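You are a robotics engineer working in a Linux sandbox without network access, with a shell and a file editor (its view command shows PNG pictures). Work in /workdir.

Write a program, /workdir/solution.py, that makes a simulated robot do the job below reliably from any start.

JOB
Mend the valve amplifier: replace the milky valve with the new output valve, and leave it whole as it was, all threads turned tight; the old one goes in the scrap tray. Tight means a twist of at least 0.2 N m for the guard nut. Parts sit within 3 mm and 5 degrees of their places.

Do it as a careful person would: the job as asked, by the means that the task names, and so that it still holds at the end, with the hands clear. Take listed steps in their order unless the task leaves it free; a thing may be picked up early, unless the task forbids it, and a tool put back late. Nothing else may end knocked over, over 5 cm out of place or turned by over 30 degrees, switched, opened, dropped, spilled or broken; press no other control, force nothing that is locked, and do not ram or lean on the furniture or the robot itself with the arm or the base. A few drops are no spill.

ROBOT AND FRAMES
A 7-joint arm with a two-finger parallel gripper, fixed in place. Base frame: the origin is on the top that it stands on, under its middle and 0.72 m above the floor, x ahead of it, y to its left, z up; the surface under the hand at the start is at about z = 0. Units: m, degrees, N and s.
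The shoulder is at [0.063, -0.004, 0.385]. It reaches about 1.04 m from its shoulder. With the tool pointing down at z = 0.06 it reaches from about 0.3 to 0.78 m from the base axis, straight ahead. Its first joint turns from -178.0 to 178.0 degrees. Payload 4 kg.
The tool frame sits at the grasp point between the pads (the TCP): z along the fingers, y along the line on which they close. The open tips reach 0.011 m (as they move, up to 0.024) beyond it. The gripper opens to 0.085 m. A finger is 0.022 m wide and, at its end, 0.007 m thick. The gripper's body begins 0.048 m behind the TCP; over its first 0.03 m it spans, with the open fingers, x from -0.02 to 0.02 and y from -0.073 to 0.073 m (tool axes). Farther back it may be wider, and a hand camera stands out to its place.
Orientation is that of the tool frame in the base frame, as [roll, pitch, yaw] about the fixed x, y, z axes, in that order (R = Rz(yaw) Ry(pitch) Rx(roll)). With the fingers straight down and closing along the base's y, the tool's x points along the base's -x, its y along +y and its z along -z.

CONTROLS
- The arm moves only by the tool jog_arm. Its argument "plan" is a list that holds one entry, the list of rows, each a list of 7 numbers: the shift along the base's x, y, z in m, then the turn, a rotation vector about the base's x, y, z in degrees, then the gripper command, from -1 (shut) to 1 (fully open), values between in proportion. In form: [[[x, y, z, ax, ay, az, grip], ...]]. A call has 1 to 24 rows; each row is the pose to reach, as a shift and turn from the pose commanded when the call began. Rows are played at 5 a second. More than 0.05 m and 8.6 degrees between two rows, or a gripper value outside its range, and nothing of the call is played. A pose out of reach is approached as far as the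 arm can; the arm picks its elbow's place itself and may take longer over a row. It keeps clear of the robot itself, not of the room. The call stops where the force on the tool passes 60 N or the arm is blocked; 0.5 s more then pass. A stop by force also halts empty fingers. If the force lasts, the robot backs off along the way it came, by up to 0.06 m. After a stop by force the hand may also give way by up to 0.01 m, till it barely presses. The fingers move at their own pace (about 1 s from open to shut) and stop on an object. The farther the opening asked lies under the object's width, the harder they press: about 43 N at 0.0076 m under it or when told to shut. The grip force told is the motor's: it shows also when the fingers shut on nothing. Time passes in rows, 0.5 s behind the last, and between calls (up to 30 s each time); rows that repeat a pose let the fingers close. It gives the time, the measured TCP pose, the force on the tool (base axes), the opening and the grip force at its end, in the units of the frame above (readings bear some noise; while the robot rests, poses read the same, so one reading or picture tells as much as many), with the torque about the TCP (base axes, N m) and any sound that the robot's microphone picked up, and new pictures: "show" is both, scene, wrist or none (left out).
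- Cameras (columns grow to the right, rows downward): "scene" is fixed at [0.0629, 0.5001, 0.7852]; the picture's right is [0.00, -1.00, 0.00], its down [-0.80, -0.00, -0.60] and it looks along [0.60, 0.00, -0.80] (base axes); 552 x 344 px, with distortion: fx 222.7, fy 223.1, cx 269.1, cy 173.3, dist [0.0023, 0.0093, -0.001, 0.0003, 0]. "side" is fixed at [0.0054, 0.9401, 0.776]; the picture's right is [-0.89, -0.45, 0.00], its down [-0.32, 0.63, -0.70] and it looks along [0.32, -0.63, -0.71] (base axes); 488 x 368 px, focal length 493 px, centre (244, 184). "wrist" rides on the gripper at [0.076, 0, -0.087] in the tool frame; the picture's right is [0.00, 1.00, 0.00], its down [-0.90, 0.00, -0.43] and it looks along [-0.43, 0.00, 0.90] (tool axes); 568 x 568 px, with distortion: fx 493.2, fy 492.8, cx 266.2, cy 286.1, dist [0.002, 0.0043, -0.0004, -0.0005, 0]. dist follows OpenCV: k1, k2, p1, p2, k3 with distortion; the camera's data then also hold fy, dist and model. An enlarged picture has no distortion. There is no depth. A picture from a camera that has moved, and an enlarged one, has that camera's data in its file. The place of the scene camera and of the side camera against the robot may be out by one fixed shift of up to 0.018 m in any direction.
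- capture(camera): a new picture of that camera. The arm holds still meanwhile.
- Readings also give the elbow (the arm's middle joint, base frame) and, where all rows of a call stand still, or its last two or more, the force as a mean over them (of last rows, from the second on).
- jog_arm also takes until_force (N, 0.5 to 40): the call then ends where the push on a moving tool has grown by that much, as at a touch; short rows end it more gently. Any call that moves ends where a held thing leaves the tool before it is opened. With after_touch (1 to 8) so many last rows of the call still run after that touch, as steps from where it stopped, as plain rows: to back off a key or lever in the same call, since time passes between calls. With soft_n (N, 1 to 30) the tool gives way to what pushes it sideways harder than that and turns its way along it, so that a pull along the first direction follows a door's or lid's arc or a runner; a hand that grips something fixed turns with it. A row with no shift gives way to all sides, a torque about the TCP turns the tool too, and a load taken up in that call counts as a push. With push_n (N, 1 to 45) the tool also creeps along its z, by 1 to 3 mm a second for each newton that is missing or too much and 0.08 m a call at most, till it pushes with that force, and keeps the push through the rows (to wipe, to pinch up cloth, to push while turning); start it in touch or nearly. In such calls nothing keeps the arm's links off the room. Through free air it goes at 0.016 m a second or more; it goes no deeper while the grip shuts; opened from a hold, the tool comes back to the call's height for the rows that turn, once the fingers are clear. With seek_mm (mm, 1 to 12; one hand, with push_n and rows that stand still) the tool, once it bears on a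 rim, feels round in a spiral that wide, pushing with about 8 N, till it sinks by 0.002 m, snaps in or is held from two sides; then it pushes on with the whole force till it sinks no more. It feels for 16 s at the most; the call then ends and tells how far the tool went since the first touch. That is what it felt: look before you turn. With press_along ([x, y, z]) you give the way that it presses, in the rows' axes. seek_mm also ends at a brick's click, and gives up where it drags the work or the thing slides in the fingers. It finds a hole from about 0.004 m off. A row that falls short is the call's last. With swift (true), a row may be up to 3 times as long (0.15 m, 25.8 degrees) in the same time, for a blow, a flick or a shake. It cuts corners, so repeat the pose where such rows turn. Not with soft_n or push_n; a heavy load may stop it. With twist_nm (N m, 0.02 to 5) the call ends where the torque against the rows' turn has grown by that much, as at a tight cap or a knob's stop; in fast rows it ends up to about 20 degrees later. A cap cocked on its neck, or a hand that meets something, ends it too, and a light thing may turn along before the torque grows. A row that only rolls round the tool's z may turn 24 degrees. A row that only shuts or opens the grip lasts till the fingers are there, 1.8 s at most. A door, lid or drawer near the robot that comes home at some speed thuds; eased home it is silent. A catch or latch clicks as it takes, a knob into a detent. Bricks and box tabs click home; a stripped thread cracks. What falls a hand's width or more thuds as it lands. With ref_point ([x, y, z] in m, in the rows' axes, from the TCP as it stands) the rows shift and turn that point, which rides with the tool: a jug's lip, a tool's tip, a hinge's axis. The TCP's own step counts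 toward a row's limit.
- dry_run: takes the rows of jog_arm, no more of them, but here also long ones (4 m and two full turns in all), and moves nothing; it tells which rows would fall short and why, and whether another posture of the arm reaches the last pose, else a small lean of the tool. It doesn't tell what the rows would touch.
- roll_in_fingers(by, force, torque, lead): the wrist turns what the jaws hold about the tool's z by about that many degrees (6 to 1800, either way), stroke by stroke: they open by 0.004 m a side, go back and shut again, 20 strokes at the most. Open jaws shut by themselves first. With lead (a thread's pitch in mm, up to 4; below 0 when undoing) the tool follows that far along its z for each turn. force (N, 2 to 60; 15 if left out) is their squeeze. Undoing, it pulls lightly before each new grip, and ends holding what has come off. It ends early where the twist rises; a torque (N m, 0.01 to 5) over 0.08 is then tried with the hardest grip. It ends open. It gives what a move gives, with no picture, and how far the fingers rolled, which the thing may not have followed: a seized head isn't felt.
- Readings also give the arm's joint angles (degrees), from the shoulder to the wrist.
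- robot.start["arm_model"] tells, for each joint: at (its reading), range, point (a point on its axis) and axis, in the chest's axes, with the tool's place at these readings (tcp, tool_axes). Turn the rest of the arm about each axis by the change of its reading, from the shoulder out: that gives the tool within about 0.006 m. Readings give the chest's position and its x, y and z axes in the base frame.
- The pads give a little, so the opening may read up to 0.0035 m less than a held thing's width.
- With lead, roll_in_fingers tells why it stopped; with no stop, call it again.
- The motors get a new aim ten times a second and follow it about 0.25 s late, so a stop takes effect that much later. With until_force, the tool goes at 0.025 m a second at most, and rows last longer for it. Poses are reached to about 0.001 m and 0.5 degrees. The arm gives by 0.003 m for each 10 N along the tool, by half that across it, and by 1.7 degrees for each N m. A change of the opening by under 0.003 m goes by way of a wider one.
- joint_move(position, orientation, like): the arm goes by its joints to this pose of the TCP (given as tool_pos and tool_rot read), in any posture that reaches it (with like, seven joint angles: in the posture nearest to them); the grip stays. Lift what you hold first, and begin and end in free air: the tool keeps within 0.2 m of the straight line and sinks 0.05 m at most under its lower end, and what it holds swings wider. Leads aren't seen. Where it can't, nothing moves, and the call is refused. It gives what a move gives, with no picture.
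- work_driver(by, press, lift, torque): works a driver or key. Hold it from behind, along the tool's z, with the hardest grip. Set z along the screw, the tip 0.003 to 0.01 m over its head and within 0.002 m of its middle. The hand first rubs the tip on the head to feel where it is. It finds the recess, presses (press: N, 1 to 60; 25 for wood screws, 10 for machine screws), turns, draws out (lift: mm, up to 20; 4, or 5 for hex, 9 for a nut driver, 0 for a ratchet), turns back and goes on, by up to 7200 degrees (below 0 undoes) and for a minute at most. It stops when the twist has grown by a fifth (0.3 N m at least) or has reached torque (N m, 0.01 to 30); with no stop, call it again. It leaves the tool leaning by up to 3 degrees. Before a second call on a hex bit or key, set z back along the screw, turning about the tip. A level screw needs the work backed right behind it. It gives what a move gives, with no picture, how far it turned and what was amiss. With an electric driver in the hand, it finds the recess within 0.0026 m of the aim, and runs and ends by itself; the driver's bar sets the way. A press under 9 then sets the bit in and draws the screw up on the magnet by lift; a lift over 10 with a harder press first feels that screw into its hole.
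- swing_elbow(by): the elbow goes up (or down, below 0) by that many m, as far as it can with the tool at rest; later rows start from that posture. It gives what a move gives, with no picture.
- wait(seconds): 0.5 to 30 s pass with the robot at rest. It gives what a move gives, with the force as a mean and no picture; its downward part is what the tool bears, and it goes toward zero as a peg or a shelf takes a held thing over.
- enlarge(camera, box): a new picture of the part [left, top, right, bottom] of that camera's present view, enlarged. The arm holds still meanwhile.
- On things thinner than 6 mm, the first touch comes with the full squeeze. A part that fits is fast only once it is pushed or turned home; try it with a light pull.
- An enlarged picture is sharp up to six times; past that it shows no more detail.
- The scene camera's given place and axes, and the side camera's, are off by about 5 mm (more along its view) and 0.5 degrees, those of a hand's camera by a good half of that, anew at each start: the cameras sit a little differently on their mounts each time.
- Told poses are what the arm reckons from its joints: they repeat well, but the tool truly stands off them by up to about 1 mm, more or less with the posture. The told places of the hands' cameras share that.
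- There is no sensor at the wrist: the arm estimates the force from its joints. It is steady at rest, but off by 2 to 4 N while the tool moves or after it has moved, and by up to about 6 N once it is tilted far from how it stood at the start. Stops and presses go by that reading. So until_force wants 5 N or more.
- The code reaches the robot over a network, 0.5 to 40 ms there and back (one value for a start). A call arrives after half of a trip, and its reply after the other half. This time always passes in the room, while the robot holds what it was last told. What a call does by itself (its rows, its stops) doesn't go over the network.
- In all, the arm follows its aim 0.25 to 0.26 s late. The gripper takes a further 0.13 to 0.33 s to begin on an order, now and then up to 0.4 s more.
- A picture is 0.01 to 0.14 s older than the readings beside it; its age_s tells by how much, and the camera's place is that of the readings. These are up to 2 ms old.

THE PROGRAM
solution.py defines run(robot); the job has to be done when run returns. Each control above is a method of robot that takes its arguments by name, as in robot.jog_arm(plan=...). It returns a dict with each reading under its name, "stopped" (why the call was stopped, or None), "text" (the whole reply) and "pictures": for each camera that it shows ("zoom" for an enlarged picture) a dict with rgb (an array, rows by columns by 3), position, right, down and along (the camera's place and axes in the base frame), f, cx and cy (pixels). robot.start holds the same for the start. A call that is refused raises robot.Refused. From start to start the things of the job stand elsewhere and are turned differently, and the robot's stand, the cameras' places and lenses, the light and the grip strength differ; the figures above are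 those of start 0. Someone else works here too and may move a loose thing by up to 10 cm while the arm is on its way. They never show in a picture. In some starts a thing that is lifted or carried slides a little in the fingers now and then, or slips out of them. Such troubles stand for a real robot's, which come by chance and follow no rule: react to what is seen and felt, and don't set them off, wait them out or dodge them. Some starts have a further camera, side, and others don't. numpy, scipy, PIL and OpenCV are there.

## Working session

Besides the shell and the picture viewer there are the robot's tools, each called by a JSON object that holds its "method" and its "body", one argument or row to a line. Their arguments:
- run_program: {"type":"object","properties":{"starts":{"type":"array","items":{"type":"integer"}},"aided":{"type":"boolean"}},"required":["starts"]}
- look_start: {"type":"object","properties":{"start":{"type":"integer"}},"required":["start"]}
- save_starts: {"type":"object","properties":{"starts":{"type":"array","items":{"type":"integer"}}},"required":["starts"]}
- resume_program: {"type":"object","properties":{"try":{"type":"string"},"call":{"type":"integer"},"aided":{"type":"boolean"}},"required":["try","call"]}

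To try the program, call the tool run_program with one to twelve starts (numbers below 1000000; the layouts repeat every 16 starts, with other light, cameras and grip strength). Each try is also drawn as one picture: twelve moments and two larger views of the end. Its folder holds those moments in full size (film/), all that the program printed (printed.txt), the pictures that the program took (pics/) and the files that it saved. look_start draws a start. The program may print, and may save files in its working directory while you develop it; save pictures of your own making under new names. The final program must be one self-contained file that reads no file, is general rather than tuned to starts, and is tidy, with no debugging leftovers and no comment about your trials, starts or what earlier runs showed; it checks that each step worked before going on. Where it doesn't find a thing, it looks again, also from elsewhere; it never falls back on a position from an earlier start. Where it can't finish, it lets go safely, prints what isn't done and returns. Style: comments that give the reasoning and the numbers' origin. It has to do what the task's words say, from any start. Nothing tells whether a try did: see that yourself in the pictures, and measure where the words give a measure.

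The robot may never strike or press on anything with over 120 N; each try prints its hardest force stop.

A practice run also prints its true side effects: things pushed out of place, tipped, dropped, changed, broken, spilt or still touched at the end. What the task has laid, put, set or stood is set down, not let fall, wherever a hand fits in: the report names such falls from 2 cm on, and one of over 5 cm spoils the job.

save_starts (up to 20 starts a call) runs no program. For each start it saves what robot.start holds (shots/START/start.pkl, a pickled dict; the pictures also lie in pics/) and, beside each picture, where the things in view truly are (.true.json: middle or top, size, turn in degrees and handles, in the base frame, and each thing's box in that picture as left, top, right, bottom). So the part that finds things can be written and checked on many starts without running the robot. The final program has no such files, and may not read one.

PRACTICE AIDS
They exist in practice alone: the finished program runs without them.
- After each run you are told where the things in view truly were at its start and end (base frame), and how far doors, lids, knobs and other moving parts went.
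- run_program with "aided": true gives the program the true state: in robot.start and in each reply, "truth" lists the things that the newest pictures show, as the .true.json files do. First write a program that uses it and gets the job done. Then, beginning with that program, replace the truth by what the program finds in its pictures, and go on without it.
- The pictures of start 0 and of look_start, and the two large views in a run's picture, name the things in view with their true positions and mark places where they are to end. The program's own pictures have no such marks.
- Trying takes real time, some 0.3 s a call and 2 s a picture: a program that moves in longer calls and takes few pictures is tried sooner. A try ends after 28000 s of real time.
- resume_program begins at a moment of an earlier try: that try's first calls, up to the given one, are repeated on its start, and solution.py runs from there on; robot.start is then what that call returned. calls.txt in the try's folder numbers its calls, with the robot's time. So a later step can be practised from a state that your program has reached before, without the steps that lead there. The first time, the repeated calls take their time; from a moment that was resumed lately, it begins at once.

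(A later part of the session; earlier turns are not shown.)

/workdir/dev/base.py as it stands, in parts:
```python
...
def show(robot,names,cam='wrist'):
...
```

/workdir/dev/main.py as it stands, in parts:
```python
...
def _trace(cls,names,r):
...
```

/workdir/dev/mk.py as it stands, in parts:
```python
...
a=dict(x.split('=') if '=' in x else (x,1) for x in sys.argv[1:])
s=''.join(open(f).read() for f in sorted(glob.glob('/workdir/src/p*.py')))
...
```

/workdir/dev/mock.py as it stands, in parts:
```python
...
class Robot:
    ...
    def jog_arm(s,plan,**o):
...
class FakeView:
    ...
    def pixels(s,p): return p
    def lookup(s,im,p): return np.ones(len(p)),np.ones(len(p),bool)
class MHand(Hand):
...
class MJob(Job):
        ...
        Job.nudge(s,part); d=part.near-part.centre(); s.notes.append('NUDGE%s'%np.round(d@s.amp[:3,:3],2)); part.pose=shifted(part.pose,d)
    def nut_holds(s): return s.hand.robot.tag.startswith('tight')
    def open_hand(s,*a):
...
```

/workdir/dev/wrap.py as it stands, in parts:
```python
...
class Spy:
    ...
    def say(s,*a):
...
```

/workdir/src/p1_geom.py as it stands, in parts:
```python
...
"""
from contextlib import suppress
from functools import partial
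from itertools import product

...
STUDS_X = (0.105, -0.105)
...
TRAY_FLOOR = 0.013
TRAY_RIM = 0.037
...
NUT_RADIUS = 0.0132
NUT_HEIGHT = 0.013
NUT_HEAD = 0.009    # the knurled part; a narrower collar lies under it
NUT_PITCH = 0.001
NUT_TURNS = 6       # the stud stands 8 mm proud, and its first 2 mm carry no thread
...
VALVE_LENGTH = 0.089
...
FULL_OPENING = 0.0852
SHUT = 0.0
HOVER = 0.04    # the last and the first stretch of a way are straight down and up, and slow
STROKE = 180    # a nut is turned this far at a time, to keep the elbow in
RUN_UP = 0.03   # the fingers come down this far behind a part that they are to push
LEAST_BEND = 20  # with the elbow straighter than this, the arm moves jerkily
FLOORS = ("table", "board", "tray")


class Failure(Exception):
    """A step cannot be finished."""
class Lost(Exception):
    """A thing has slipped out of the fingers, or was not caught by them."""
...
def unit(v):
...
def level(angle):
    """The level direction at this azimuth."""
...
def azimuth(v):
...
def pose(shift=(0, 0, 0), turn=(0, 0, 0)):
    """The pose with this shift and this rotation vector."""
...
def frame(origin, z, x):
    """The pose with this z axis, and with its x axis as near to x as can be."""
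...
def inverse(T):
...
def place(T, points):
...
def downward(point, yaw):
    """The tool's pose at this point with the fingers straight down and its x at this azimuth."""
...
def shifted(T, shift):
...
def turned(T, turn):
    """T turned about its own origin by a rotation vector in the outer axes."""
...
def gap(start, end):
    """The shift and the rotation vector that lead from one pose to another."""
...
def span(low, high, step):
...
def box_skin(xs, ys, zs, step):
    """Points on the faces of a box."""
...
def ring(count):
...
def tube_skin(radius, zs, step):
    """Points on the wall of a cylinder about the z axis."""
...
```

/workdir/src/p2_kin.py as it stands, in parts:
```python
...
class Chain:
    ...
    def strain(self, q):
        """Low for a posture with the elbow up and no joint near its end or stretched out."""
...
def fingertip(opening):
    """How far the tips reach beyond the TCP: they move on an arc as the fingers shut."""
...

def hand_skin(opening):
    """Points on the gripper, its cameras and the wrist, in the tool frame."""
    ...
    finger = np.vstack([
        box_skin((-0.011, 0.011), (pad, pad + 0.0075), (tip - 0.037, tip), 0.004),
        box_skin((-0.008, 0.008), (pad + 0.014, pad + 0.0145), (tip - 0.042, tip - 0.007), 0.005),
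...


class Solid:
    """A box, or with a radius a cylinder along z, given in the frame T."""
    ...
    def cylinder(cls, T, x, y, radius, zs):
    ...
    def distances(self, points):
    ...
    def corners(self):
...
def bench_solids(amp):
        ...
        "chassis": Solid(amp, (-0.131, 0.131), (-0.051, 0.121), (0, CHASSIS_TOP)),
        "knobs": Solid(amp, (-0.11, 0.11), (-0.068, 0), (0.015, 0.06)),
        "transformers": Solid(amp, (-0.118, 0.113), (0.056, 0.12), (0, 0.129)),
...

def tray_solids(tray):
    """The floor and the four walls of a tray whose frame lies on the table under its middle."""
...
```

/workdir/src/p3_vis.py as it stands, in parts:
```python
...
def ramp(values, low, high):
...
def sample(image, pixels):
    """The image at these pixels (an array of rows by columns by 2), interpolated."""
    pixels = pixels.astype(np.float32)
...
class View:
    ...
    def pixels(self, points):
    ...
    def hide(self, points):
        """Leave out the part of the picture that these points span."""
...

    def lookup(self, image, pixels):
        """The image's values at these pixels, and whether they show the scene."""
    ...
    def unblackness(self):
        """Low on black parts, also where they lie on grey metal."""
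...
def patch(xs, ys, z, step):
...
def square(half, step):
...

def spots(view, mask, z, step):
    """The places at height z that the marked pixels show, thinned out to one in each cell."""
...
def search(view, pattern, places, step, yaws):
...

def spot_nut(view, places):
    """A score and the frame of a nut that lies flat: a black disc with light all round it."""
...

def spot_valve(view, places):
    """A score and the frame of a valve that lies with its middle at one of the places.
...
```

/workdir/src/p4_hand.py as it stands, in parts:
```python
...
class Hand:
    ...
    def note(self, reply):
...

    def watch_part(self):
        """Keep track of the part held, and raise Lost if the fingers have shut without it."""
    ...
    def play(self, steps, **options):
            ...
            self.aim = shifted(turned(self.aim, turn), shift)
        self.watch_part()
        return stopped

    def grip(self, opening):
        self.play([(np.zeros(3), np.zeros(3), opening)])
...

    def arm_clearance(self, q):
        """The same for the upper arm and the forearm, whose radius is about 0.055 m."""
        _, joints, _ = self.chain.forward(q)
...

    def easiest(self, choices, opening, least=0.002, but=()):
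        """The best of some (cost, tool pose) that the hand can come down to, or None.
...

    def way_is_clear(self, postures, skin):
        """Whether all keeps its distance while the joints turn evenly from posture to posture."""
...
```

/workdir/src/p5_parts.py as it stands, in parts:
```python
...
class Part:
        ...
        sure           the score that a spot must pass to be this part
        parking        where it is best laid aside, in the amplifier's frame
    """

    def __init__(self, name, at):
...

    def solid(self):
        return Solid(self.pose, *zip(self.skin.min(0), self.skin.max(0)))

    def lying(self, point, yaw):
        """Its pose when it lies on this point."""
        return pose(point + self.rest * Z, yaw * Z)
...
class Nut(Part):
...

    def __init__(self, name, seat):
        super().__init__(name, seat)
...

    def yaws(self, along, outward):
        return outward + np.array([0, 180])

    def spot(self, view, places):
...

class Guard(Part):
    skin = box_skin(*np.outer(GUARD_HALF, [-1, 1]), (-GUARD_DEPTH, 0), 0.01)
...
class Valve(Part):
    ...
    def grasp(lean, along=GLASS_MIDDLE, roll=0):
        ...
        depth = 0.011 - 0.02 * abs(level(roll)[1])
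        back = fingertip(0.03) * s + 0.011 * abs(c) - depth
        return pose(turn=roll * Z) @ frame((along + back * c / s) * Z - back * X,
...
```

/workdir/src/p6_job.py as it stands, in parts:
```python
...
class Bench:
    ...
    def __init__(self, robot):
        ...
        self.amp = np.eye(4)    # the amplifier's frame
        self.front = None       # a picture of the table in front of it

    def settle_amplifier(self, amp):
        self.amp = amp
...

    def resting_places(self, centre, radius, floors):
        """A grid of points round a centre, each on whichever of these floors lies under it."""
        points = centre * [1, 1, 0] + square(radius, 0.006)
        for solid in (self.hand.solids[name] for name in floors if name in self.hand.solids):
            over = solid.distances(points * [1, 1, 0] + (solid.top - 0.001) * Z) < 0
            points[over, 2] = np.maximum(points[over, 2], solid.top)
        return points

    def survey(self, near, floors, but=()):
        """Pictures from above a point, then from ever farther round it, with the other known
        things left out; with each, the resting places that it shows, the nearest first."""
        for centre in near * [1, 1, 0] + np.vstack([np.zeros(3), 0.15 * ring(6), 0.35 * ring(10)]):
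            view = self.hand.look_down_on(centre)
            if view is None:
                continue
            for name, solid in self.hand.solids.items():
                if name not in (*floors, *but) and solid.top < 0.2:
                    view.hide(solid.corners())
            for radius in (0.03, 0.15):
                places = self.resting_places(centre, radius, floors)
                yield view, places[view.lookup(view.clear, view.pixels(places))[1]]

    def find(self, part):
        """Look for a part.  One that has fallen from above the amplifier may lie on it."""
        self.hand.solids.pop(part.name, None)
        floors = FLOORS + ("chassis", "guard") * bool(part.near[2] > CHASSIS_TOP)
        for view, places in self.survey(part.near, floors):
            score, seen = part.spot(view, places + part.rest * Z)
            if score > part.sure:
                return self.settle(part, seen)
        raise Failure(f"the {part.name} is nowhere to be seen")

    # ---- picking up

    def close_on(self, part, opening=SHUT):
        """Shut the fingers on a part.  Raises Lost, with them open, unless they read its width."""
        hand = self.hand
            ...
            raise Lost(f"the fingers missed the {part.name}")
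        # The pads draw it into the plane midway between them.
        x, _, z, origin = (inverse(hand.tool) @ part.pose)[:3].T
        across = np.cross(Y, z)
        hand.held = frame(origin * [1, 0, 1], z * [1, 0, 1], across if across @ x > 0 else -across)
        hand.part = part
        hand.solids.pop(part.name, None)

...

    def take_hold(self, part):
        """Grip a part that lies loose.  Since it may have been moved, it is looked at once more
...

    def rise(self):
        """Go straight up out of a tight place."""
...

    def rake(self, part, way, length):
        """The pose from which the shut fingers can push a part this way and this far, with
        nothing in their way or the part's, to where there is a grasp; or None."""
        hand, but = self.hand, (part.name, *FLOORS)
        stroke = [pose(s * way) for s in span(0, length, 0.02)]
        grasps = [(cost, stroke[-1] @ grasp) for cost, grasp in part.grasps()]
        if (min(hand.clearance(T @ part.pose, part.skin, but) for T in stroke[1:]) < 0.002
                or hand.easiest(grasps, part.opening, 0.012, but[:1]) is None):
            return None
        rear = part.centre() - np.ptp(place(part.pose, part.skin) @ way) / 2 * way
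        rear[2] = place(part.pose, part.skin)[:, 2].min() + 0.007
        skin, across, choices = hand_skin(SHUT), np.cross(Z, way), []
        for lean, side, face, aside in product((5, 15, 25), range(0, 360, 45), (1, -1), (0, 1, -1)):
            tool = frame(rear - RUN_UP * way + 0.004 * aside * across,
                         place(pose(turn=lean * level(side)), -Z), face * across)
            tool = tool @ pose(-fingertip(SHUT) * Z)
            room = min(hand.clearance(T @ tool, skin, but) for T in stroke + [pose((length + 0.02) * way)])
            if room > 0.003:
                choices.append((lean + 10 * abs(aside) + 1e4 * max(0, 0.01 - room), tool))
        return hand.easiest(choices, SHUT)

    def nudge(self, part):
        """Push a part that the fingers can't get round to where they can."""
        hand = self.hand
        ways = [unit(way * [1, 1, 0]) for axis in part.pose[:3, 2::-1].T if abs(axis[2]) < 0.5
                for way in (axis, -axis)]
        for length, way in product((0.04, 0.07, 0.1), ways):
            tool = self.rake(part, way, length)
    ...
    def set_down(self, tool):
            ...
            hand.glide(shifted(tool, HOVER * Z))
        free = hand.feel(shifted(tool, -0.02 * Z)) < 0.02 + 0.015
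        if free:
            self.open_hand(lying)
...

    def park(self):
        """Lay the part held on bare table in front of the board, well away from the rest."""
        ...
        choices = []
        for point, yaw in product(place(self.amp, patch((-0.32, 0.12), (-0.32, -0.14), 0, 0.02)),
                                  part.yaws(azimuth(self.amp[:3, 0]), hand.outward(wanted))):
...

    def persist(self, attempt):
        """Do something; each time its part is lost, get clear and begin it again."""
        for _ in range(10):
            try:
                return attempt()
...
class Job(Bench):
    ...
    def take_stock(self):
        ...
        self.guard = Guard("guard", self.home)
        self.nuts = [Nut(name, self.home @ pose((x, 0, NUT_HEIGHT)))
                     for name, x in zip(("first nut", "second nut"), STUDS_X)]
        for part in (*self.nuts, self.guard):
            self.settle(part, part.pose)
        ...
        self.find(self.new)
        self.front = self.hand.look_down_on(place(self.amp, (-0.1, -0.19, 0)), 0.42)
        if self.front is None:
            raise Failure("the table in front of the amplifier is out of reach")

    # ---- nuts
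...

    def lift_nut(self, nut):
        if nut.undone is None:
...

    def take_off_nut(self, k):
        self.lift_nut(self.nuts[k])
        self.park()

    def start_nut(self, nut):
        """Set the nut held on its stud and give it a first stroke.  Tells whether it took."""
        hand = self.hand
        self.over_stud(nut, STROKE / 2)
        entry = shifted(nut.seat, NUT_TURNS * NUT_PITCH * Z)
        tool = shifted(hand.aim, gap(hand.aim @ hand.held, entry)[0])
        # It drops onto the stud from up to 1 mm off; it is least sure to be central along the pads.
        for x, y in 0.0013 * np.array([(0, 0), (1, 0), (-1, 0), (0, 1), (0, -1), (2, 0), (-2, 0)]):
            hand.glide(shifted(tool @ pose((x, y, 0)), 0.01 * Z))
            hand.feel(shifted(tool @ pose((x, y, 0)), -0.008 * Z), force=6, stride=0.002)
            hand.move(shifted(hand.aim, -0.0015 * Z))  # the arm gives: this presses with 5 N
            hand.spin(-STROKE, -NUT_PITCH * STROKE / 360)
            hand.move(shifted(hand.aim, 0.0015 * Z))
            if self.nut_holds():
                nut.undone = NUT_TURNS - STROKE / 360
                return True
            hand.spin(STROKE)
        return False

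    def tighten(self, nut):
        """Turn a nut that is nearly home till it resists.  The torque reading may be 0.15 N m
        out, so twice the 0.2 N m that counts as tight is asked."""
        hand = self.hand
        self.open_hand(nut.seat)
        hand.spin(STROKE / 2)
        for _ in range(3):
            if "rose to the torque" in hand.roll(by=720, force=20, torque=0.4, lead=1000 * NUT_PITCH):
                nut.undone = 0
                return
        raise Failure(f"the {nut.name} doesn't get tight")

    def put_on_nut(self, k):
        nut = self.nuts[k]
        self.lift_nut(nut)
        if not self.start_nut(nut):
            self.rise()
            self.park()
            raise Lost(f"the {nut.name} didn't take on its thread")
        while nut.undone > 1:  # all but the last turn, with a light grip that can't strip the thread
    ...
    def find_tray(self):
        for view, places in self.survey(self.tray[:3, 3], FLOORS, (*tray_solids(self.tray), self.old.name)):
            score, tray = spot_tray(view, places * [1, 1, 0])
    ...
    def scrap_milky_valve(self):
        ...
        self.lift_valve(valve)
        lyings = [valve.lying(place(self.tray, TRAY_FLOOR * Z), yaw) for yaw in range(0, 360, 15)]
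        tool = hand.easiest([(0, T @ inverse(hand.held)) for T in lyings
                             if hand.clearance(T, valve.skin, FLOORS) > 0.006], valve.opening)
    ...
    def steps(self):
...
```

View /tmp/m.png

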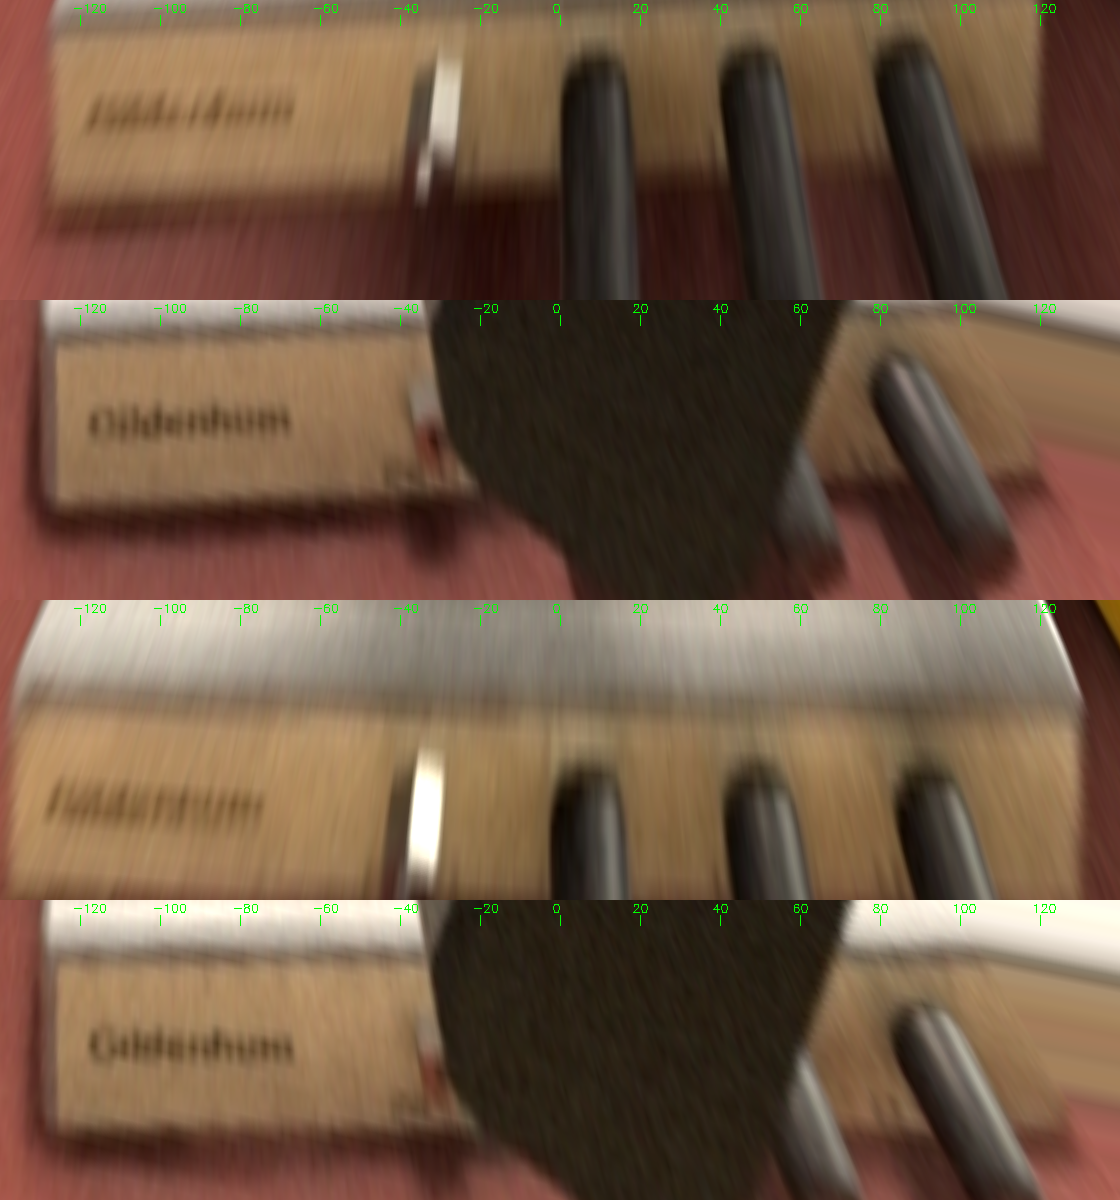

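```bash
cd /workdir && rm -rf /tmp/src_bak2 && cp -r src /tmp/src_bak2 && cat > /tmp/ed.py <<'E'
import re
def sub(f,a,b):
    p='/workdir/src/'+f; s=open(p).read()
    assert s.count(a)==1,(f,s.count(a),a[:60])
    open(p,'w').write(s.replace(a,b))
def between(f,a,b,new):
    p='/workdir/src/'+f; s=open(p).read()
    assert s.count(a)==1,(f,s.count(a),a[:60])
    i=s.index(a); j=s.index(b,i+1) if b else len(s)
    open(p,'w').write(s[:i]+new+s[j:])
E
cat > /tmp/e1.py <<'E'
exec(open('/tmp/ed.py').read())
sub('p1_geom.py','from contextlib import suppress\n','from contextlib import suppress\nfrom copy import copy\n')
sub('p1_geom.py','''NUT_HEAD = 0.009    # the knurled part; a narrower collar lies under it
''','''NUT_HEAD = 0.009    # the knurled part; the collar lies under it
COLLAR_RADIUS = 0.007
''')
sub('p1_geom.py','''FLOORS = ("table", "board", "tray")
''','''SLIP = "left the tool"  # how the robot tells that a thing has slipped

# What a loose part may lie on.
FLOORS = ("table", "board", "tray")
SHELVES = ("guard", "chassis")
''')
sub('p2_kin.py','''"knobs": Solid(amp, (-0.11, 0.11), (-0.068, 0), (0.015, 0.06)),''','''"knobs": Solid(amp, (-0.045, 0.102), (-0.067, 0), (0.028, 0.058)),''')
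sub('p2_kin.py','''def hand_skin(opening):''','''def leaning(corner, yaw, lean):
    """The tool's pose with the pads' lowest corner at a point.  It leans from straight down,
    with its x at this azimuth, about the closing line; above 0 the camera goes up."""
    return (downward(corner, yaw) @ pose(turn=lean * Y)
            @ pose((np.copysign(PAD_HALF, lean), 0, -fingertip(2 * NUT_RADIUS))))


def hand_skin(opening):''')
sub('p2_kin.py','box_skin((-0.011, 0.011), (pad, pad + 0.0075)','box_skin((-PAD_HALF, PAD_HALF), (pad, pad + 0.0075)')
sub('p1_geom.py','SHUT = 0.0\n','SHUT = 0.0\nPAD_HALF = 0.011\n')
sub('p5_parts.py','0.011 * abs(c)','PAD_HALF * abs(c)')

between('p3_vis.py','def spot_nut(view, places):','def spot_valve','''def match_nut(view, image, nut):
    """A score and the pose of a nut near this pose, by the black silhouette it should show."""
    middle = place(nut, -NUT_HEAD / 2 * Z)
    sight = frame(np.zeros(3), middle - view.camera[:3, 3], view.camera[:3, 0])
    points = square(0.022, 0.002)
    points = place(sight, points[np.linalg.norm(points, axis=1) < 0.022])
    rays = middle + points + span(-0.015, 0.015, 0.002)[:, None, None] * sight[:3, 2]
    miss = [Solid.cylinder(nut, 0, 0, radius, (-depth, 0)).distances(rays.reshape(-1, 3))
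            for radius, depth in ((NUT_RADIUS, NUT_HEAD), (COLLAR_RADIUS, NUT_HEIGHT))]
    outside = ramp(np.reshape(miss, (-1, len(points))).min(0), -0.001, 0.002)
    score, T = search(view, [(image, points, outside)], middle + square(0.008, 0.004), 0.004, [0])
    return score, shifted(nut, T[:3, 3] - middle)


def spot_nut(view, places):
    """A score and the frame of a nut that lies flat or stands on its rim: the darkest few blobs
    of its size are matched against both.  Which side is up doesn't show, black on black."""
    image, found = view.unblackness(), [(0.0, np.eye(4))]
    points = square(0.02, 0.002)
    outside = ramp(np.linalg.norm(points, axis=1), 0.009, 0.015)
    for _ in range(3):
        score, flat = search(view, [(image, points - NUT_HEAD / 2 * Z, outside)], places, 0.004, [0])
        if score < 0.4:
            break
        rims = [flat @ frame(NUT_HEAD / 2 * axis, axis, Z) for axis in ring(24)]
        found += [match_nut(view, image, T) for T in (flat, *rims)]
        places = places[np.linalg.norm(places - flat[:3, 3], axis=1) > 0.02]
    return max(found, key=lambda match: match[0])


''')
between('p3_vis.py','    def lookup(self, image, pixels):','    def lookup(self, image, pixels):'[:0]+'        """The image','''    def above(self, solids, height):
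        """A copy that leaves out what these solids show above a height."""
        view = copy(self)
        view.clear = self.clear.copy()
        for solid in solids:
            if solid.top > height:
                view.hide(np.maximum(solid.corners(), [-np.inf, -np.inf, height]))
        return view

    def lookup(self, image, pixels):
''')
sub('p3_vis.py','    def above(self, solids, height):','    def without(self, solids, height):')

between('p4_hand.py','    def watch_part(self):','    def grip(self','''    def watch_part(self, reply):
        """Keep track of the part held, and raise Lost if the fingers have shut without it."""
        part = self.part
        if part is not None:
            part.near = place(self.tool @ self.held, part.middle)
            if SLIP in reply["text"]:  # the fingers may yet catch it by another edge
                self.note(self.robot.wait(seconds=0.5))
            if self.width < 0.005:
                self.part, part.astray = None, True
                raise Lost(f"the {part.name} slipped out of the fingers")

    def play(self, steps, **options):
        """Play steps of (shift, turn, opening).  Tells why they stopped, or None."""
        rows = [[*map(float, shift), *map(float, turn),
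                 float(np.clip(2 * opening / FULL_OPENING - 1, -1, 1))]
                for shift, turn, opening in steps]
        reply = self.note(self.robot.jog_arm(plan=[rows], **options))
        shift, turn, self.opening = steps[-1]
        end = shifted(turned(self.aim, turn), shift)
        stopped = reply["stopped"] or ("out of reach" if "out of reach" in reply["text"] else None)
        slipped = SLIP in (stopped or "")
        if stopped and not slipped and "until_force" in options and shift.any():
            # The command stays on the rows' line, as far along it as the tool got.
            share = gap(self.aim, self.tool)[0] @ shift / (shift @ shift)
            self.aim = shifted(turned(self.aim, share * turn), share * shift)
        else:
            self.aim = self.tool if stopped or "push_n" in options else end
        self.watch_part(reply)
        return self.move(end, **options) if slipped else stopped

''')
sub('p4_hand.py','''            self.watch_part()
            if reply["stopped"]:
                raise''','''            self.watch_part(reply)
            if SLIP in (reply["stopped"] or ""):
                return self.swing(q, target)
            if reply["stopped"]:
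                raise''')
between('p4_hand.py','    def easiest(self','    def way_is_clear','''    def easiest(self, choices, opening, least=0.002, but=(), allowed=lambda tool: True):
        """The best of some (cost, tool pose) that the hand can come down to, or None.

        Each millimetre of room under 6 more than the least counts as much as 10 of strain.
        A floor that the hand stays above needs no room.
        """
        skin, best = hand_skin(opening), (np.inf, None)
        for cost, tool in sorted(choices, key=lambda choice: choice[0]):
            if cost >= best[0]:
                break
            if not allowed(tool):
                continue
            above = shifted(tool, HOVER * Z)
            floors = self.lower(FLOORS, place(tool, skin)[:, 2].min())
            room = min(self.clearance(tool, skin, (*but, *floors)),
                       self.clearance(above, skin, but)) - least
            cost += 1e4 * max(0, 0.006 - room)
            if room > 0 and cost < best[0]:
                cost += max(self.posture(tool)[0], self.posture(above)[0])
                best = min(best, (cost, tool), key=lambda choice: choice[0])
        return best[1]

''')
sub('p4_hand.py','''    def arm_clearance(self, q):''','''    def lower(self, names, height):
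        """Those of the named things that end below this height."""
        return [name for name in names if name in self.solids and self.solids[name].top < height]

    def arm_clearance(self, q):''')
sub('p4_hand.py','"""The same for the upper arm and the forearm, whose radius is about 0.055 m."""','"""The clearance of the upper arm and the forearm, whose radius is about 0.055 m."""')

between('p5_parts.py','    def solid(self):','class Guard','''    def bottom(self):
        return place(self.pose, self.skin)[:, 2].min()

    def solid(self):
        return Solid(self.pose, *zip(self.skin.min(0), self.skin.max(0)))

    def measure(self, hand):
        """Its pose in the tool frame, as far as the hand camera can tell it."""
        return hand.held


class Nut(Part):
    skin = np.vstack([tube_skin(NUT_RADIUS, (-NUT_HEAD, 0), 0.005),
                      tube_skin(COLLAR_RADIUS, (-NUT_HEIGHT, -NUT_HEAD), 0.005)])
    middle = -NUT_HEAD / 2 * Z
    rest = NUT_HEIGHT
    opening = 0.036
    widths = (0.007, 0.031)     # from across the head's faces to across its corners
    head_width = 0.022          # over this, the fingers hold the head by its knurled rim
    sure = 0.75
    grip_height = fingertip(0.026) - NUT_HEAD - 0.0005  # the pads just cover the head
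    leans = (0, 20, -20, 42, -42, 67)  # any farther, and the hand's body would touch the floor

    def __init__(self, name, seat, parking):
        super().__init__(name, seat)
        self.seat = seat    # its pose when it is fully home
        self.undone = 0     # how many turns it is from there, or None when it is off its thread
        self.parking = parking

    def is_flat(self):
        return abs(self.pose[2, 2]) > 0.9

    def spot(self, view, places):
        return spot_nut(view, places)

    def sight(self, hand):
        """Its pose as seen from just above the grasp, or None if it isn't there."""
        view = hand.look(self.centre(), 0.04)
        image = view.unblackness()
        score, seen = match_nut(view, image, self.pose)
        if score < self.sure - 0.1:
            return None
        if self.is_flat():
            seen, _, _ = fit([view], [image], nut_outline, seen, (0.003, 0.003, 0, 0, 0, 0),
                             (0.003, 0.002, 0.001, 0.0007))
        return seen

    def grasps(self):
        """The more nearly the fingers come at its top face, the more nearly upright they can
        lay it down.  Whatever their lean, the pads reach almost to the floor at its middle."""
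        axis, grasps = self.pose[:3, 2], []
        yaws = azimuth(axis) + np.arange(0, 360, 15 if self.is_flat() else 90)
        for yaw, lean in product(yaws, self.leans):
            corner = self.centre() - np.copysign(PAD_HALF, lean) * level(2 * lean)[0] * level(yaw)
            corner[2] = self.bottom() + 0.0015
            tool = leaning(corner, yaw, lean)
            askew = np.degrees(np.arccos(np.clip(-tool[:3, 2] @ axis, -1, 1)))
            grasps.append((6 * askew + 2 * abs(lean), tool))
        return grasps

    def lyings(self, held, along, outward):
        """As nearly upright as the hand can lean.  Let go 20 degrees past standing on its rim,
        it topples onto its collar, so even one that lay upside down comes right."""
        lean = max(self.leans, key=lambda lean: round((leaning(0 * Z, 0, lean) @ held)[2, 2], 2))
        T = leaning(0.001 * Z, 0, lean) @ held
        T = shifted(T, [*-T[:2, 3], max(0, -place(T, self.skin)[:, 2].min())])
        return [pose(turn=yaw * Z) @ T for yaw in outward + np.arange(0, 360, 45)]


''')
sub('p5_parts.py','''    def yaws(self, along, outward):
        return along + np.array([0, 180])
''','''    def lyings(self, held, along, outward):
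        return [pose(self.rest * Z, (along + yaw) * Z) for yaw in (0, 180)]
''')
between('p5_parts.py','''    def lying(self, point, yaw):
        return frame(point''','    def spot','''    def lying(self, yaw):
        return frame(self.rest * Z - VALVE_LENGTH / 2 * level(yaw), level(yaw), -Z)

    def lyings(self, held, along, outward):
        return [self.lying(outward + yaw) for yaw in (180, 135, 225, 100, 260)]

''')
sub('p5_parts.py','''        parking        where it is best laid aside, in the amplifier's frame
''','''        parking        where it is best laid aside, in the amplifier's frame
        lyings         the poses in which it may be laid down at the origin
''')

between('p6_job.py','    def resting_places(self','    # ---- picking up','''    def resting_places(self, centre, radius, floors):
        """A grid of points round a centre, each on the highest of these floors that is there."""
        points = centre * [1, 1, 0] + square(radius, 0.006) - Z
        for solid in (self.hand.solids[name] for name in floors if name in self.hand.solids):
            over = solid.distances(points * [1, 1, 0] + (solid.top - 0.001) * Z) < 0
            points[over, 2] = np.maximum(points[over, 2], solid.top)
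        return points[points[:, 2] >= 0]

    def survey(self, near, shelves=(), but=()):
        """Pictures from above a point, then from ever farther round it.  Each is given for the
        floors and for each shelf, without the known things that stand on them, together with
        the resting places that it shows: first the near ones, then all."""
        hand = self.hand
        for centre in near + np.vstack([np.zeros(3), 0.15 * ring(6), 0.35 * ring(10)]):
            centre[2] = self.resting_places(centre, 0.01, (*FLOORS, *shelves))[:, 2].max()
            whole = hand.look_down_on(centre)
            if whole is None:
                continue
            for radius, floors in product((0.03, 0.15), [*[(name,) for name in shelves], FLOORS]):
                places = self.resting_places(centre, radius, floors)
                if len(places):
                    view = whole.without([solid for name, solid in hand.solids.items()
                                          if name not in (*floors, *but) and solid.top < 0.2],
                                         places[:, 2].min())
                    yield view, places[view.lookup(view.clear, view.pixels(places))[1]]

    def find(self, part):
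        """Look for a part.  One that was last above the amplifier may lie on it."""
        self.hand.solids.pop(part.name, None)
        for view, places in self.survey(part.near, self.hand.lower(SHELVES, part.near[2] + 0.01)):
            score, seen = part.spot(view, places + part.rest * Z)
            if score > part.sure:
                return self.settle(part, seen)
        raise Failure(f"the {part.name} is nowhere to be seen")

''')
sub('p6_job.py','''        # The pads draw it into the plane midway between them.
        x, _, z, origin = (inverse(hand.tool) @ part.pose)[:3].T
        across = np.cross(Y, z)
        hand.held = frame(origin * [1, 0, 1], z * [1, 0, 1], across if across @ x > 0 else -across)
        hand.part = part
''','''        hand.part, hand.held = part, inverse(hand.tool) @ part.pose
        x, _, z, origin = hand.held[:3].T
        if abs(z[1]) < 0.5:  # the pads draw its axis into the plane midway between them
            across = np.cross(Y, z) * np.copysign(1, np.cross(Y, z) @ x)
            hand.held = frame(origin * [1, 0, 1], z * [1, 0, 1], across)
''')
between('p6_job.py','    def take_hold(self','    def rise(self','''    def touching(self, part):
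        """The names of a part and of the shelves under it, which the fingers may come close to."""
        return (part.name, *self.hand.lower(SHELVES, part.bottom() + 0.002))

    def take_hold(self, part):
        """Grip a part that lies loose.  Since it may have been moved, it is looked at once more
        from just above the grasp, and looked for if it isn't there."""
        hand = self.hand
        for _ in range(8):
            if part.astray:
                self.find(part)
            grasp = hand.easiest(part.grasps(), part.opening, but=self.touching(part))
            if grasp is None:
                self.nudge(part)
                continue
            hand.grip(part.opening)
            hand.travel(shifted(grasp, HOVER * Z))
            seen = part.sight(hand)
            if seen is None:
                part.astray = True
                continue
            grasp = seen @ inverse(part.pose) @ grasp
            self.settle(part, seen)
            if hand.easiest([(0, grasp)], part.opening, 0, self.touching(part)) is not None:
                hand.glide(shifted(grasp, HOVER * Z))
                return self.reach_for(part, grasp)
        raise Failure(f"the fingers can't get at the {part.name}")

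''')
between('p6_job.py','    def rake(self','    def nudge(self','''    def rake(self, part, way, length):
        """The pose from which the shut fingers can push a part this way and this far, with
        nothing in their way or the part's, to where there is a grasp; or None."""
        hand, touching = self.hand, self.touching(part)
        but = (*touching, *hand.lower(FLOORS, part.bottom() + 0.002))
        stroke = [pose(s * way) for s in span(0, length, 0.01)]
        rooms = [hand.clearance(T @ part.pose, part.skin, but) for T in stroke]
        grasps = [(cost, stroke[-1] @ grasp) for cost, grasp in part.grasps()]
        if (min(rooms) < min(rooms[0] - 0.002, 0.002)
                or hand.easiest(grasps, part.opening, 0.008, touching) is None):
            return None
        rear = part.centre() - np.ptp(place(part.pose, part.skin) @ way) / 2 * way
        skin, across, choices = hand_skin(SHUT), np.cross(Z, way), []
        for lean, side, face, aside in product((5, 15, 25, 40), range(0, 360, 45), (1, -1),
                                               (0, 1, -1, 2, -2)):
            tool = frame(rear - RUN_UP * way + 0.004 * aside * across,
                         place(pose(turn=lean * level(side)), -Z), face * across)
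            tool = tool @ pose(-fingertip(SHUT) * Z)
            tool[2, 3] += part.bottom() + 0.003 - place(tool, skin)[:, 2].min()
            choices.append((2 * lean + 20 * abs(aside), tool))
        stroke.append(pose((length + 0.02) * way))
        return hand.easiest(choices, SHUT, but=touching[1:], allowed=lambda tool: all(
            hand.clearance(T @ tool, skin, but) > 0.003 for T in stroke))

''')
sub('p6_job.py','''        ways = [unit(way * [1, 1, 0]) for axis in part.pose[:3, 2::-1].T if abs(axis[2]) < 0.5
                for way in (axis, -axis)]
''','''        axes = [*part.pose[:3, 2::-1].T, *self.amp[:3, :2].T]
        ways = [unit(side * axis * [1, 1, 0]) for axis in axes if abs(axis[2]) < 0.5
                for side in (1, -1)]
''')
sub('p6_job.py','< 0.02 + 0.015\n','< 0.02 + 0.018\n')
between('p6_job.py','    def park(self):','    def persist','''    def is_free(self, lying):
        """Whether the part held would lie on bare table at this pose, well away from the rest."""
        skin = self.hand.part.skin
        bare, clear = self.front.lookup(self.bare, self.front.pixels(place(lying, 1.2 * skin)))
        return (bare & clear).all() and self.hand.clearance(lying, skin, ("table",)) > 0.025

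    def park(self):
        """Lay the part held on the table in front of the board."""
        hand, part = self.hand, self.hand.part
        wanted = place(self.amp, part.parking)
        points = place(self.amp, patch((-0.32, 0.2), (-0.32, -0.14), 0, 0.02))
        lyings = part.lyings(hand.held, azimuth(self.amp[:3, 0]), hand.outward(wanted))
        choices = [(1000 * np.linalg.norm(point - wanted), shifted(tool, point))
                   for tool in lyings @ inverse(hand.held) for point in points]
        for _ in range(4):
            tool = hand.easiest(choices, part.opening, least=0.015,
                                allowed=lambda tool: self.is_free(tool @ hand.held))
            if tool is None:
                break
            if self.set_down(tool):
                return
            choices = [c for c in choices if np.linalg.norm(gap(c[1], tool)[0]) > 0.06]
        raise Failure(f"there is no free place for the {part.name}")

''')
sub('p6_job.py','''        self.front = None       # a picture of the table in front of it
''','''        self.front = None       # a picture of the table in front of it
        self.bare = None        # which of that picture's pixels show bare table
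''')
sub('p6_job.py','        for _ in range(10):\n            try:','        for _ in range(20):\n            try:')
sub('p6_job.py','''        self.nuts = [Nut(name, self.home @ pose((x, 0, NUT_HEIGHT)))
                     for name, x in zip(("first nut", "second nut"), STUDS_X)]
''','''        # Each nut is laid aside by the shortest way, and the guard between them.
        self.nuts = [Nut(name, self.home @ pose((x, 0, NUT_HEIGHT)), (aside, -0.16, 0))
                     for name, x, aside in zip(("first nut", "second nut"), STUDS_X, (0.14, -0.2))]
''')
sub('p6_job.py','''place(self.amp, (-0.1, -0.19, 0)), 0.42)
        if self.front is None:
            raise Failure("the table in front of the amplifier is out of reach")
''','''place(self.amp, (-0.04, -0.19, 0)), 0.45)
        if self.front is None:
            raise Failure("the table in front of the amplifier is out of reach")
        image = self.front.unblackness()  # shade takes off up to 0.4, a thing or the floor over 1
        self.bare = image > np.median(image) - 0.7
''')
between('p6_job.py','    def lift_nut(self','    def start_nut','''    def take_off_nut(self, k):
        nut = self.nuts[k]
        if nut.undone is None:
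            self.take_hold(nut)
            self.rise()
        else:
            self.unscrew(nut)
        self.park_nut(nut)

    def park_nut(self, nut):
        """It may topple as it is let go, so it is looked for before it is next gripped."""
        self.park()
        nut.astray = True

    def check_side_up(self, nut):
        """Feel which side is up on the nut just gripped where it lies, by pinching only its top:
        there an upright one is twice as wide as one that lies collar up."""
        hand, grasp = self.hand, self.hand.aim
        self.open_hand(nut.pose)
        for height in (0.0095, 0.0075):  # the tips go from 1.5 mm over the floor to 11, else to 9
            hand.move(shifted(grasp, height * Z), 0.005)
            hand.grip(SHUT)
            width = hand.width
            hand.grip(nut.opening)
            if width > nut.widths[0]:
                break
        if width < nut.head_width:
            self.settle(nut, nut.pose @ pose(-NUT_HEIGHT * Z, 180 * X))
            raise Lost(f"the {nut.name} lies upside down")
        self.reach_for(nut, grasp)

    def lift_nut_upright(self, nut):
        """One that has fallen on its side or its head, or onto the amplifier, where it may lie
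        askew, is first laid on the table."""
        hand = self.hand
        if nut.undone is not None:
            return self.unscrew(nut)
        self.take_hold(nut)
        square_on = max(hand.held[2, 2], hand.tool[2, 2]) < -0.99 and hand.width > nut.head_width
        if square_on and nut.bottom() < TRAY_RIM:
            self.check_side_up(nut)
            return self.rise()
        self.rise()
        self.park_nut(nut)
        raise Lost(f"the {nut.name} had to be laid upright")

''')
sub('p6_job.py','''        self.over_stud(nut, STROKE / 2)
        entry''','''        self.over_stud(nut, STROKE / 2)
        if hand.width < nut.head_width:  # it has twisted in the fingers
            return False
        entry''')
sub('p6_job.py','''        self.lift_nut(nut)
        if not self.start_nut(nut):
            self.rise()
            self.park()
''','''        self.lift_nut_upright(nut)
        if not self.start_nut(nut):
            self.park_nut(nut)
''')
sub('p6_job.py','self.survey(self.tray[:3, 3], FLOORS, (*tray_solids(self.tray), self.old.name))','self.survey(self.tray[:3, 3], but=tray_solids(self.tray))')
sub('p6_job.py','''        lyings = [valve.lying(place(self.tray, TRAY_FLOOR * Z), yaw) for yaw in range(0, 360, 15)]
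''','''        floor = place(self.tray, TRAY_FLOOR * Z)
        lyings = [shifted(valve.lying(yaw), floor) for yaw in range(0, 360, 15)]
''')
E
python3 /tmp/e1.py && python3 dev/mk.py final && grep -n "old.name" src/*.py
```

```text
1794 lines
```

```bash
cd /workdir && cat > /tmp/e2.py <<'E'
exec(open('/tmp/ed.py').read())
sub('p6_job.py','''        for view, places in self.survey(self.tray[:3, 3], but=tray_solids(self.tray)):''','''        inside = (*tray_solids(self.tray), self.old.name)
        for view, places in self.survey(self.tray[:3, 3], but=inside):''')
E
python3 /tmp/e2.py && python3 - <<'E'
s=open('/workdir/dev/mock.py').read()
s=s.replace("return np.ones(len(p)),np.ones(len(p),bool)","return np.ones(len(p),bool),np.ones(len(p),bool)")
s=s.replace("    def nut_holds(s):","    def check_side_up(s,nut): pass\n    def nut_holds(s):")
open('/workdir/dev/mock.py','w').write(s)
E
(python3 dev/mock.py 0 1 2 3 4 5 6 7 | grep ' 0 \| 0 FAIL' > /tmp/m1.txt &) ; python3 dev/mock.py 8 9 10 11 12 13 14 15 | grep ' 0 ' > /tmp/m2.txt; sleep 20; cat /tmp/m1.txt /tmp/m2.txt | cut -c1-250
```

```text
Still running in the background as job /tmp/bash_jobs.1000/21d0e2093fbc (pid 4858).
```

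```bash
cd /tmp/bash_jobs.1000/21d0e2093fbc && ls && cat rc stdout stderr | cut -c1-260; echo ---; cat /tmp/m1.txt /tmp/m2.txt | cut -c1-260; ps aux | grep mock | head
```

```text
pid
rc
stderr
stdout
waiter
0
0 0 ok t830 n340 cpu38 room 48 fir@[ 0.02 -0.16] sec@[-0.2  -0.16] gua@[-0.04 -0.24] mil lean 70 along 57 str 51 mil@[0.22 0.03] new lean 70 along 57 str 16
1 0 ok t863 n358 cpu31 room 81 fir@[ 0.12 -0.16] sec@[-0.2  -0.16] gua@[-0.04 -0.22] mil lean 70 along 57 str 24 mil@[0.22 0.02] new lean 120 along 42 str 18 new@[-0.12 -0.32] new lean 70 along 57 str 19
2 0 ok t848 n348 cpu49 room 95 fir@[ 0.02 -0.18] sec@[-0.2  -0.16] gua@[-0.04 -0.26] mil lean 70 along 57 str 23 mil@[0.22 0.02] new lean 90 along 45 str 3 new@[-0.22 -0.26] new lean 70 along 57 str 19
3 0 ok t825 n339 cpu38 room 63 fir@[ 0.08 -0.16] sec@[-0.2  -0.18] gua@[-0.04 -0.24] mil lean 70 along 57 str 25 mil@[0.22 0.02] new lean 80 along 56 str 84
4 0 ok t835 n343 cpu47 room 66 fir@[ 0.12 -0.16] sec@[-0.2  -0.16] gua@[-0.04 -0.22] mil lean 70 along 57 str 25 mil@[0.22 0.03] new lean 70 along 57 str 29
5 0 ok t865 n357 cpu46 room 68 fir@[ 0.04 -0.16] sec@[-0.2  -0.16] gua@[-0.04 -0.24] mil lean 70 along 57 str 25 mil@[0.22 0.03] new lean 90 along 22 str 7 new@[-0.2 -0.3] new lean 70 along 57 str 23
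6 0 ok t820 n335 cpu32 room 48 fir@[ 0.12 -0.16] sec@[-0.2  -0.16] gua@[-0.04 -0.22] mil lean 70 along 57 str 58 mil@[0.22 0.02] new lean 70 along 57 str 2
7 0 ok t837 n344 cpu41 room 48 fir@[ 0.02 -0.16] sec@[-0.2  -0.16] gua@[-0.04 -0.24] mil lean 70 along 57 str 51 mil@[0.22 0.03] new lean 70 along 57 str 17
8 0 ok t810 n330 cpu45 room 92 fir@[-0.02 -0.18] sec@[-0.2  -0.16] gua@[-0.06 -0.26] mil lean 70 along 57 str 23 mil@[0.22 0.02] new lean 70 along 57 str 19
9 0 ok t829 n339 cpu44 room 92 fir@[ 0.02 -0.18] sec@[-0.2  -0.16] gua@[-0.04 -0.26] mil lean 70 along 57 str 23 mil@[0.22 0.02] new lean 80 along 56 str 109
10 0 ok t862 n357 cpu40 room 45 fir@[ 0.12 -0.16] sec@[-0.2  -0.16] gua@[-0.04 -0.22] mil lean 70 along 57 str 58 mil@[0.22 0.02] new lean 120 along 42 str 20 new@[-0.12 -0.32] new lean 80 along 56 str 81
11 0 ok t808 n330 cpu41 room 56 fir@[ 0.08 -0.16] sec@[-0.2  -0.16] gua@[-0.04 -0.24] mil lean 70 along 57 str 23 mil@[0.22 0.02] new lean 80 along 57 str 58
12 0 ok t818 n334 cpu33 room 63 fir@[ 0.08 -0.16] sec@[-0.2  -0.16] gua@[-0.04 -0.24] mil lean 70 along 57 str 25 mil@[0.22 0.02] new lean 80 along 57 str 20
13 0 ok t829 n338 cpu47 room 63 fir@[-0.02 -0.18] sec@[-0.2  -0.16] gua@[-0.06 -0.26] mil lean 70 along 57 str 23 mil@[0.22 0.02] new lean 80 along 56 str 17
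14 0 ok t833 n341 cpu51 room 88 fir@[-0.02 -0.16] sec@[-0.2  -0.16] gua@[-0.06 -0.24] mil lean 70 along 57 str 24 mil@[0.22 0.02] new lean 70 along 57 str 19
15 0 ok t846 n347 cpu48 room 100 fir@[ 0.14 -0.16] sec@[-0.2  -0.16] gua@[-0.02 -0.2 ] mil lean 70 along 57 str 26 mil@[0.22 0.02] NUDGE[ 0.   -0.07  0.  ] new lean 70 along 57 str 17
---
0 0 ok t830 n340 cpu38 room 48 fir@[ 0.02 -0.16] sec@[-0.2  -0.16] gua@[-0.04 -0.24] mil lean 70 along 57 str 51 mil@[0.22 0.03] new lean 70 along 57 str 16
1 0 ok t863 n358 cpu31 room 81 fir@[ 0.12 -0.16] sec@[-0.2  -0.16] gua@[-0.04 -0.22] mil lean 70 along 57 str 24 mil@[0.22 0.02] new lean 120 along 42 str 18 new@[-0.12 -0.32] new lean 70 along 57 str 19
2 0 ok t848 n348 cpu49 room 95 fir@[ 0.02 -0.18] sec@[-0.2  -0.16] gua@[-0.04 -0.26] mil lean 70 along 57 str 23 mil@[0.22 0.02] new lean 90 along 45 str 3 new@[-0.22 -0.26] new lean 70 along 57 str 19
3 0 ok t825 n339 cpu38 room 63 fir@[ 0.08 -0.16] sec@[-0.2  -0.18] gua@[-0.04 -0.24] mil lean 70 along 57 str 25 mil@[0.22 0.02] new lean 80 along 56 str 84
4 0 ok t835 n343 cpu47 room 66 fir@[ 0.12 -0.16] sec@[-0.2  -0.16] gua@[-0.04 -0.22] mil lean 70 along 57 str 25 mil@[0.22 0.03] new lean 70 along 57 str 29
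5 0 ok t865 n357 cpu46 room 68 fir@[ 0.04 -0.16] sec@[-0.2  -0.16] gua@[-0.04 -0.24] mil lean 70 along 57 str 25 mil@[0.22 0.03] new lean 90 along 22 str 7 new@[-0.2 -0.3] new lean 70 along 57 str 23
6 0 ok t820 n335 cpu32 room 48 fir@[ 0.12 -0.16] sec@[-0.2  -0.16] gua@[-0.04 -0.22] mil lean 70 along 57 str 58 mil@[0.22 0.02] new lean 70 along 57 str 2
7 0 ok t837 n344 cpu41 room 48 fir@[ 0.02 -0.16] sec@[-0.2  -0.16] gua@[-0.04 -0.24] mil lean 70 along 57 str 51 mil@[0.22 0.03] new lean 70 along 57 str 17
8 0 ok t810 n330 cpu45 room 92 fir@[-0.02 -0.18] sec@[-0.2  -0.16] gua@[-0.06 -0.26] mil lean 70 along 57 str 23 mil@[0.22 0.02] new lean 70 along 57 str 19
9 0 ok t829 n339 cpu44 room 92 fir@[ 0.02 -0.18] sec@[-0.2  -0.16] gua@[-0.04 -0.26] mil lean 70 along 57 str 23 mil@[0.22 0.02] new lean 80 along 56 str 109
10 0 ok t862 n357 cpu40 room 45 fir@[ 0.12 -0.16] sec@[-0.2  -0.16] gua@[-0.04 -0.22] mil lean 70 along 57 str 58 mil@[0.22 0.02] new lean 120 along 42 str 20 new@[-0.12 -0.32] new lean 80 along 56 str 81
11 0 ok t808 n330 cpu41 room 56 fir@[ 0.08 -0.16] sec@[-0.2  -0.16] gua@[-0.04 -0.24] mil lean 70 along 57 str 23 mil@[0.22 0.02] new lean 80 along 57 str 58
12 0 ok t818 n334 cpu33 room 63 fir@[ 0.08 -0.16] sec@[-0.2  -0.16] gua@[-0.04 -0.24] mil lean 70 along 57 str 25 mil@[0.22 0.02] new lean 80 along 57 str 20
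13 0 ok t829 n338 cpu47 room 63 fir@[-0.02 -0.18] sec@[-0.2  -0.16] gua@[-0.06 -0.26] mil lean 70 along 57 str 23 mil@[0.22 0.02] new lean 80 along 56 str 17
14 0 ok t833 n341 cpu51 room 88 fir@[-0.02 -0.16] sec@[-0.2  -0.16] gua@[-0.06 -0.24] mil lean 70 along 57 str 24 mil@[0.22 0.02] new lean 70 along 57 str 19
15 0 ok t846 n347 cpu48 room 100 fir@[ 0.14 -0.16] sec@[-0.2  -0.16] gua@[-0.02 -0.2 ] mil lean 70 along 57 str 26 mil@[0.22 0.02] NUDGE[ 0.   -0.07  0.  ] new lean 70 along 57 str 17
agent     5004  0.0  0.0   4320  2700 ?        S    01:48   0:00 grep mock
```

```bash
cd /workdir && cat > /tmp/e3.py <<'E'
exec(open('/tmp/ed.py').read())
sub('p6_job.py','''        # Each nut is laid aside by the shortest way, and the guard between them.
        self.nuts = [Nut(name, self.home @ pose((x, 0, NUT_HEIGHT)), (aside, -0.16, 0))
                     for name, x, aside in zip(("first nut", "second nut"), STUDS_X, (0.14, -0.2))]
''','''        self.nuts = [Nut(name, self.home @ pose((x, 0, NUT_HEIGHT)))
                     for name, x in zip(("first nut", "second nut"), STUDS_X)]
''')
sub('p5_parts.py','''    def __init__(self, name, seat, parking):''','''    def __init__(self, name, seat):''')
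sub('p5_parts.py','''        self.parking = parking
''','')
sub('p5_parts.py','''    sure = 0.75
''','''    sure = 0.75
    parking = (-0.22, -0.18, 0)
''')
sub('p6_job.py','patch((-0.32, 0.2), (-0.32, -0.14), 0, 0.02)','patch((-0.32, 0.12), (-0.32, -0.14), 0, 0.02)')
sub('p6_job.py','place(self.amp, (-0.04, -0.19, 0)), 0.45)','place(self.amp, (-0.1, -0.19, 0)), 0.42)')
E
python3 /tmp/e3.py
cat > dev/e32.py <<'E'
# practice only: let go of a nut at a random point of its way and see whether the recovery works
KINDS='PSOIPSOIOISP'; ROUNDS=6
def run(robot):
    import traceback
    r=Spy(robot); r.note=lambda *a:print('#',*a,file=r.log,flush=True)
    job=Job(r); hand=r.hand=job.hand; r.mount=lambda:hand.mount
    _trace(Nut,['spot','sight'],r); _trace(Hand,['feel'],r); _trace(Job,['find','take_hold','park','set_down','nudge','check_side_up'],r)
    rng=np.random.default_rng(int(abs(robot.start['pictures']['scene']['rgb'].sum()))%100000)
    job.take_stock(); k=int(rng.integers(2)); nut=job.nuts[k]; job.persist(lambda:job.take_off_nut(k))
    def T(c):
        return r.T('guard nut',c)
    def where(t): return np.round(place(inverse(job.amp),t['centre'])*1000).astype(int).tolist(),t['tilt']
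    def fetch():
        n=[0]; msgs=[]
        for _ in range(12):
            try: job.lift_nut_upright(nut); return msgs
            except Lost as e:
                r.note('LOST',e); msgs.append(str(e).split('nut')[-1].strip()[:12] or str(e)[:18]); job.rise()
        raise Failure('rounds '+str(msgs))
    fetch(); off=int(rng.integers(4))
    for i in range(ROUNDS):
        kind=KINDS[off+i]; r.note('=====',i,kind)
        try:
            top=nut.seat[:3,3]+(0.035+nut.grip_height)*Z; park=place(job.amp,nut.parking)*[1,1,0]+top[2]*Z
            if kind=='P': a=park-rng.uniform(0,0.15)*Z; b=a
            elif kind=='S': a=top+rng.uniform(-0.017,0.005)*Z; b=a
            else: a,b=(top,park) if kind=='O' else (park,top)
            hand.travel(downward(a,hand.outward(a)))
            n=max(int(np.linalg.norm(b-a)/0.03),1); j=int(rng.integers(n))
            hand.part=None; hand.play([((b-a)*m/n,np.zeros(3),SHUT if m<=j else 0.036) for m in range(1,min(n,j+3)+1)])
            nut.near=hand.tool[:3,3]-0.02*Z; nut.astray=True; job.rise()
            old=Job.find; seen=[]
            def spy(self,part):
                try: old(self,part)
                finally:
                    t=T(part.centre() if not part.astray else part.near*[1,1,0.3]); seen.append(t and (where(t),'F' if part.is_flat() else 'R',int(1000*np.linalg.norm(np.array(t['centre'])-part.centre()))))
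            Job.find=spy
            try: t0=r.t; msgs=fetch()
            finally: Job.find=old
            t=T(hand.tool[:3,3]); print(i,kind,seen,msgs,'end tilt',t['tilt'],'%.0fs'%(r.t-t0))
        except Lost as e:
            print(i,kind,'natural',e); job.rise(); fetch()
        except Exception as e:
            r.say(i,kind,'FAILED',seen,repr(e)); traceback.print_exc(file=r.log); return
    job.park()
E
python3 dev/mk.py extra=dev/e32.py
```

```text
1936 lines
```

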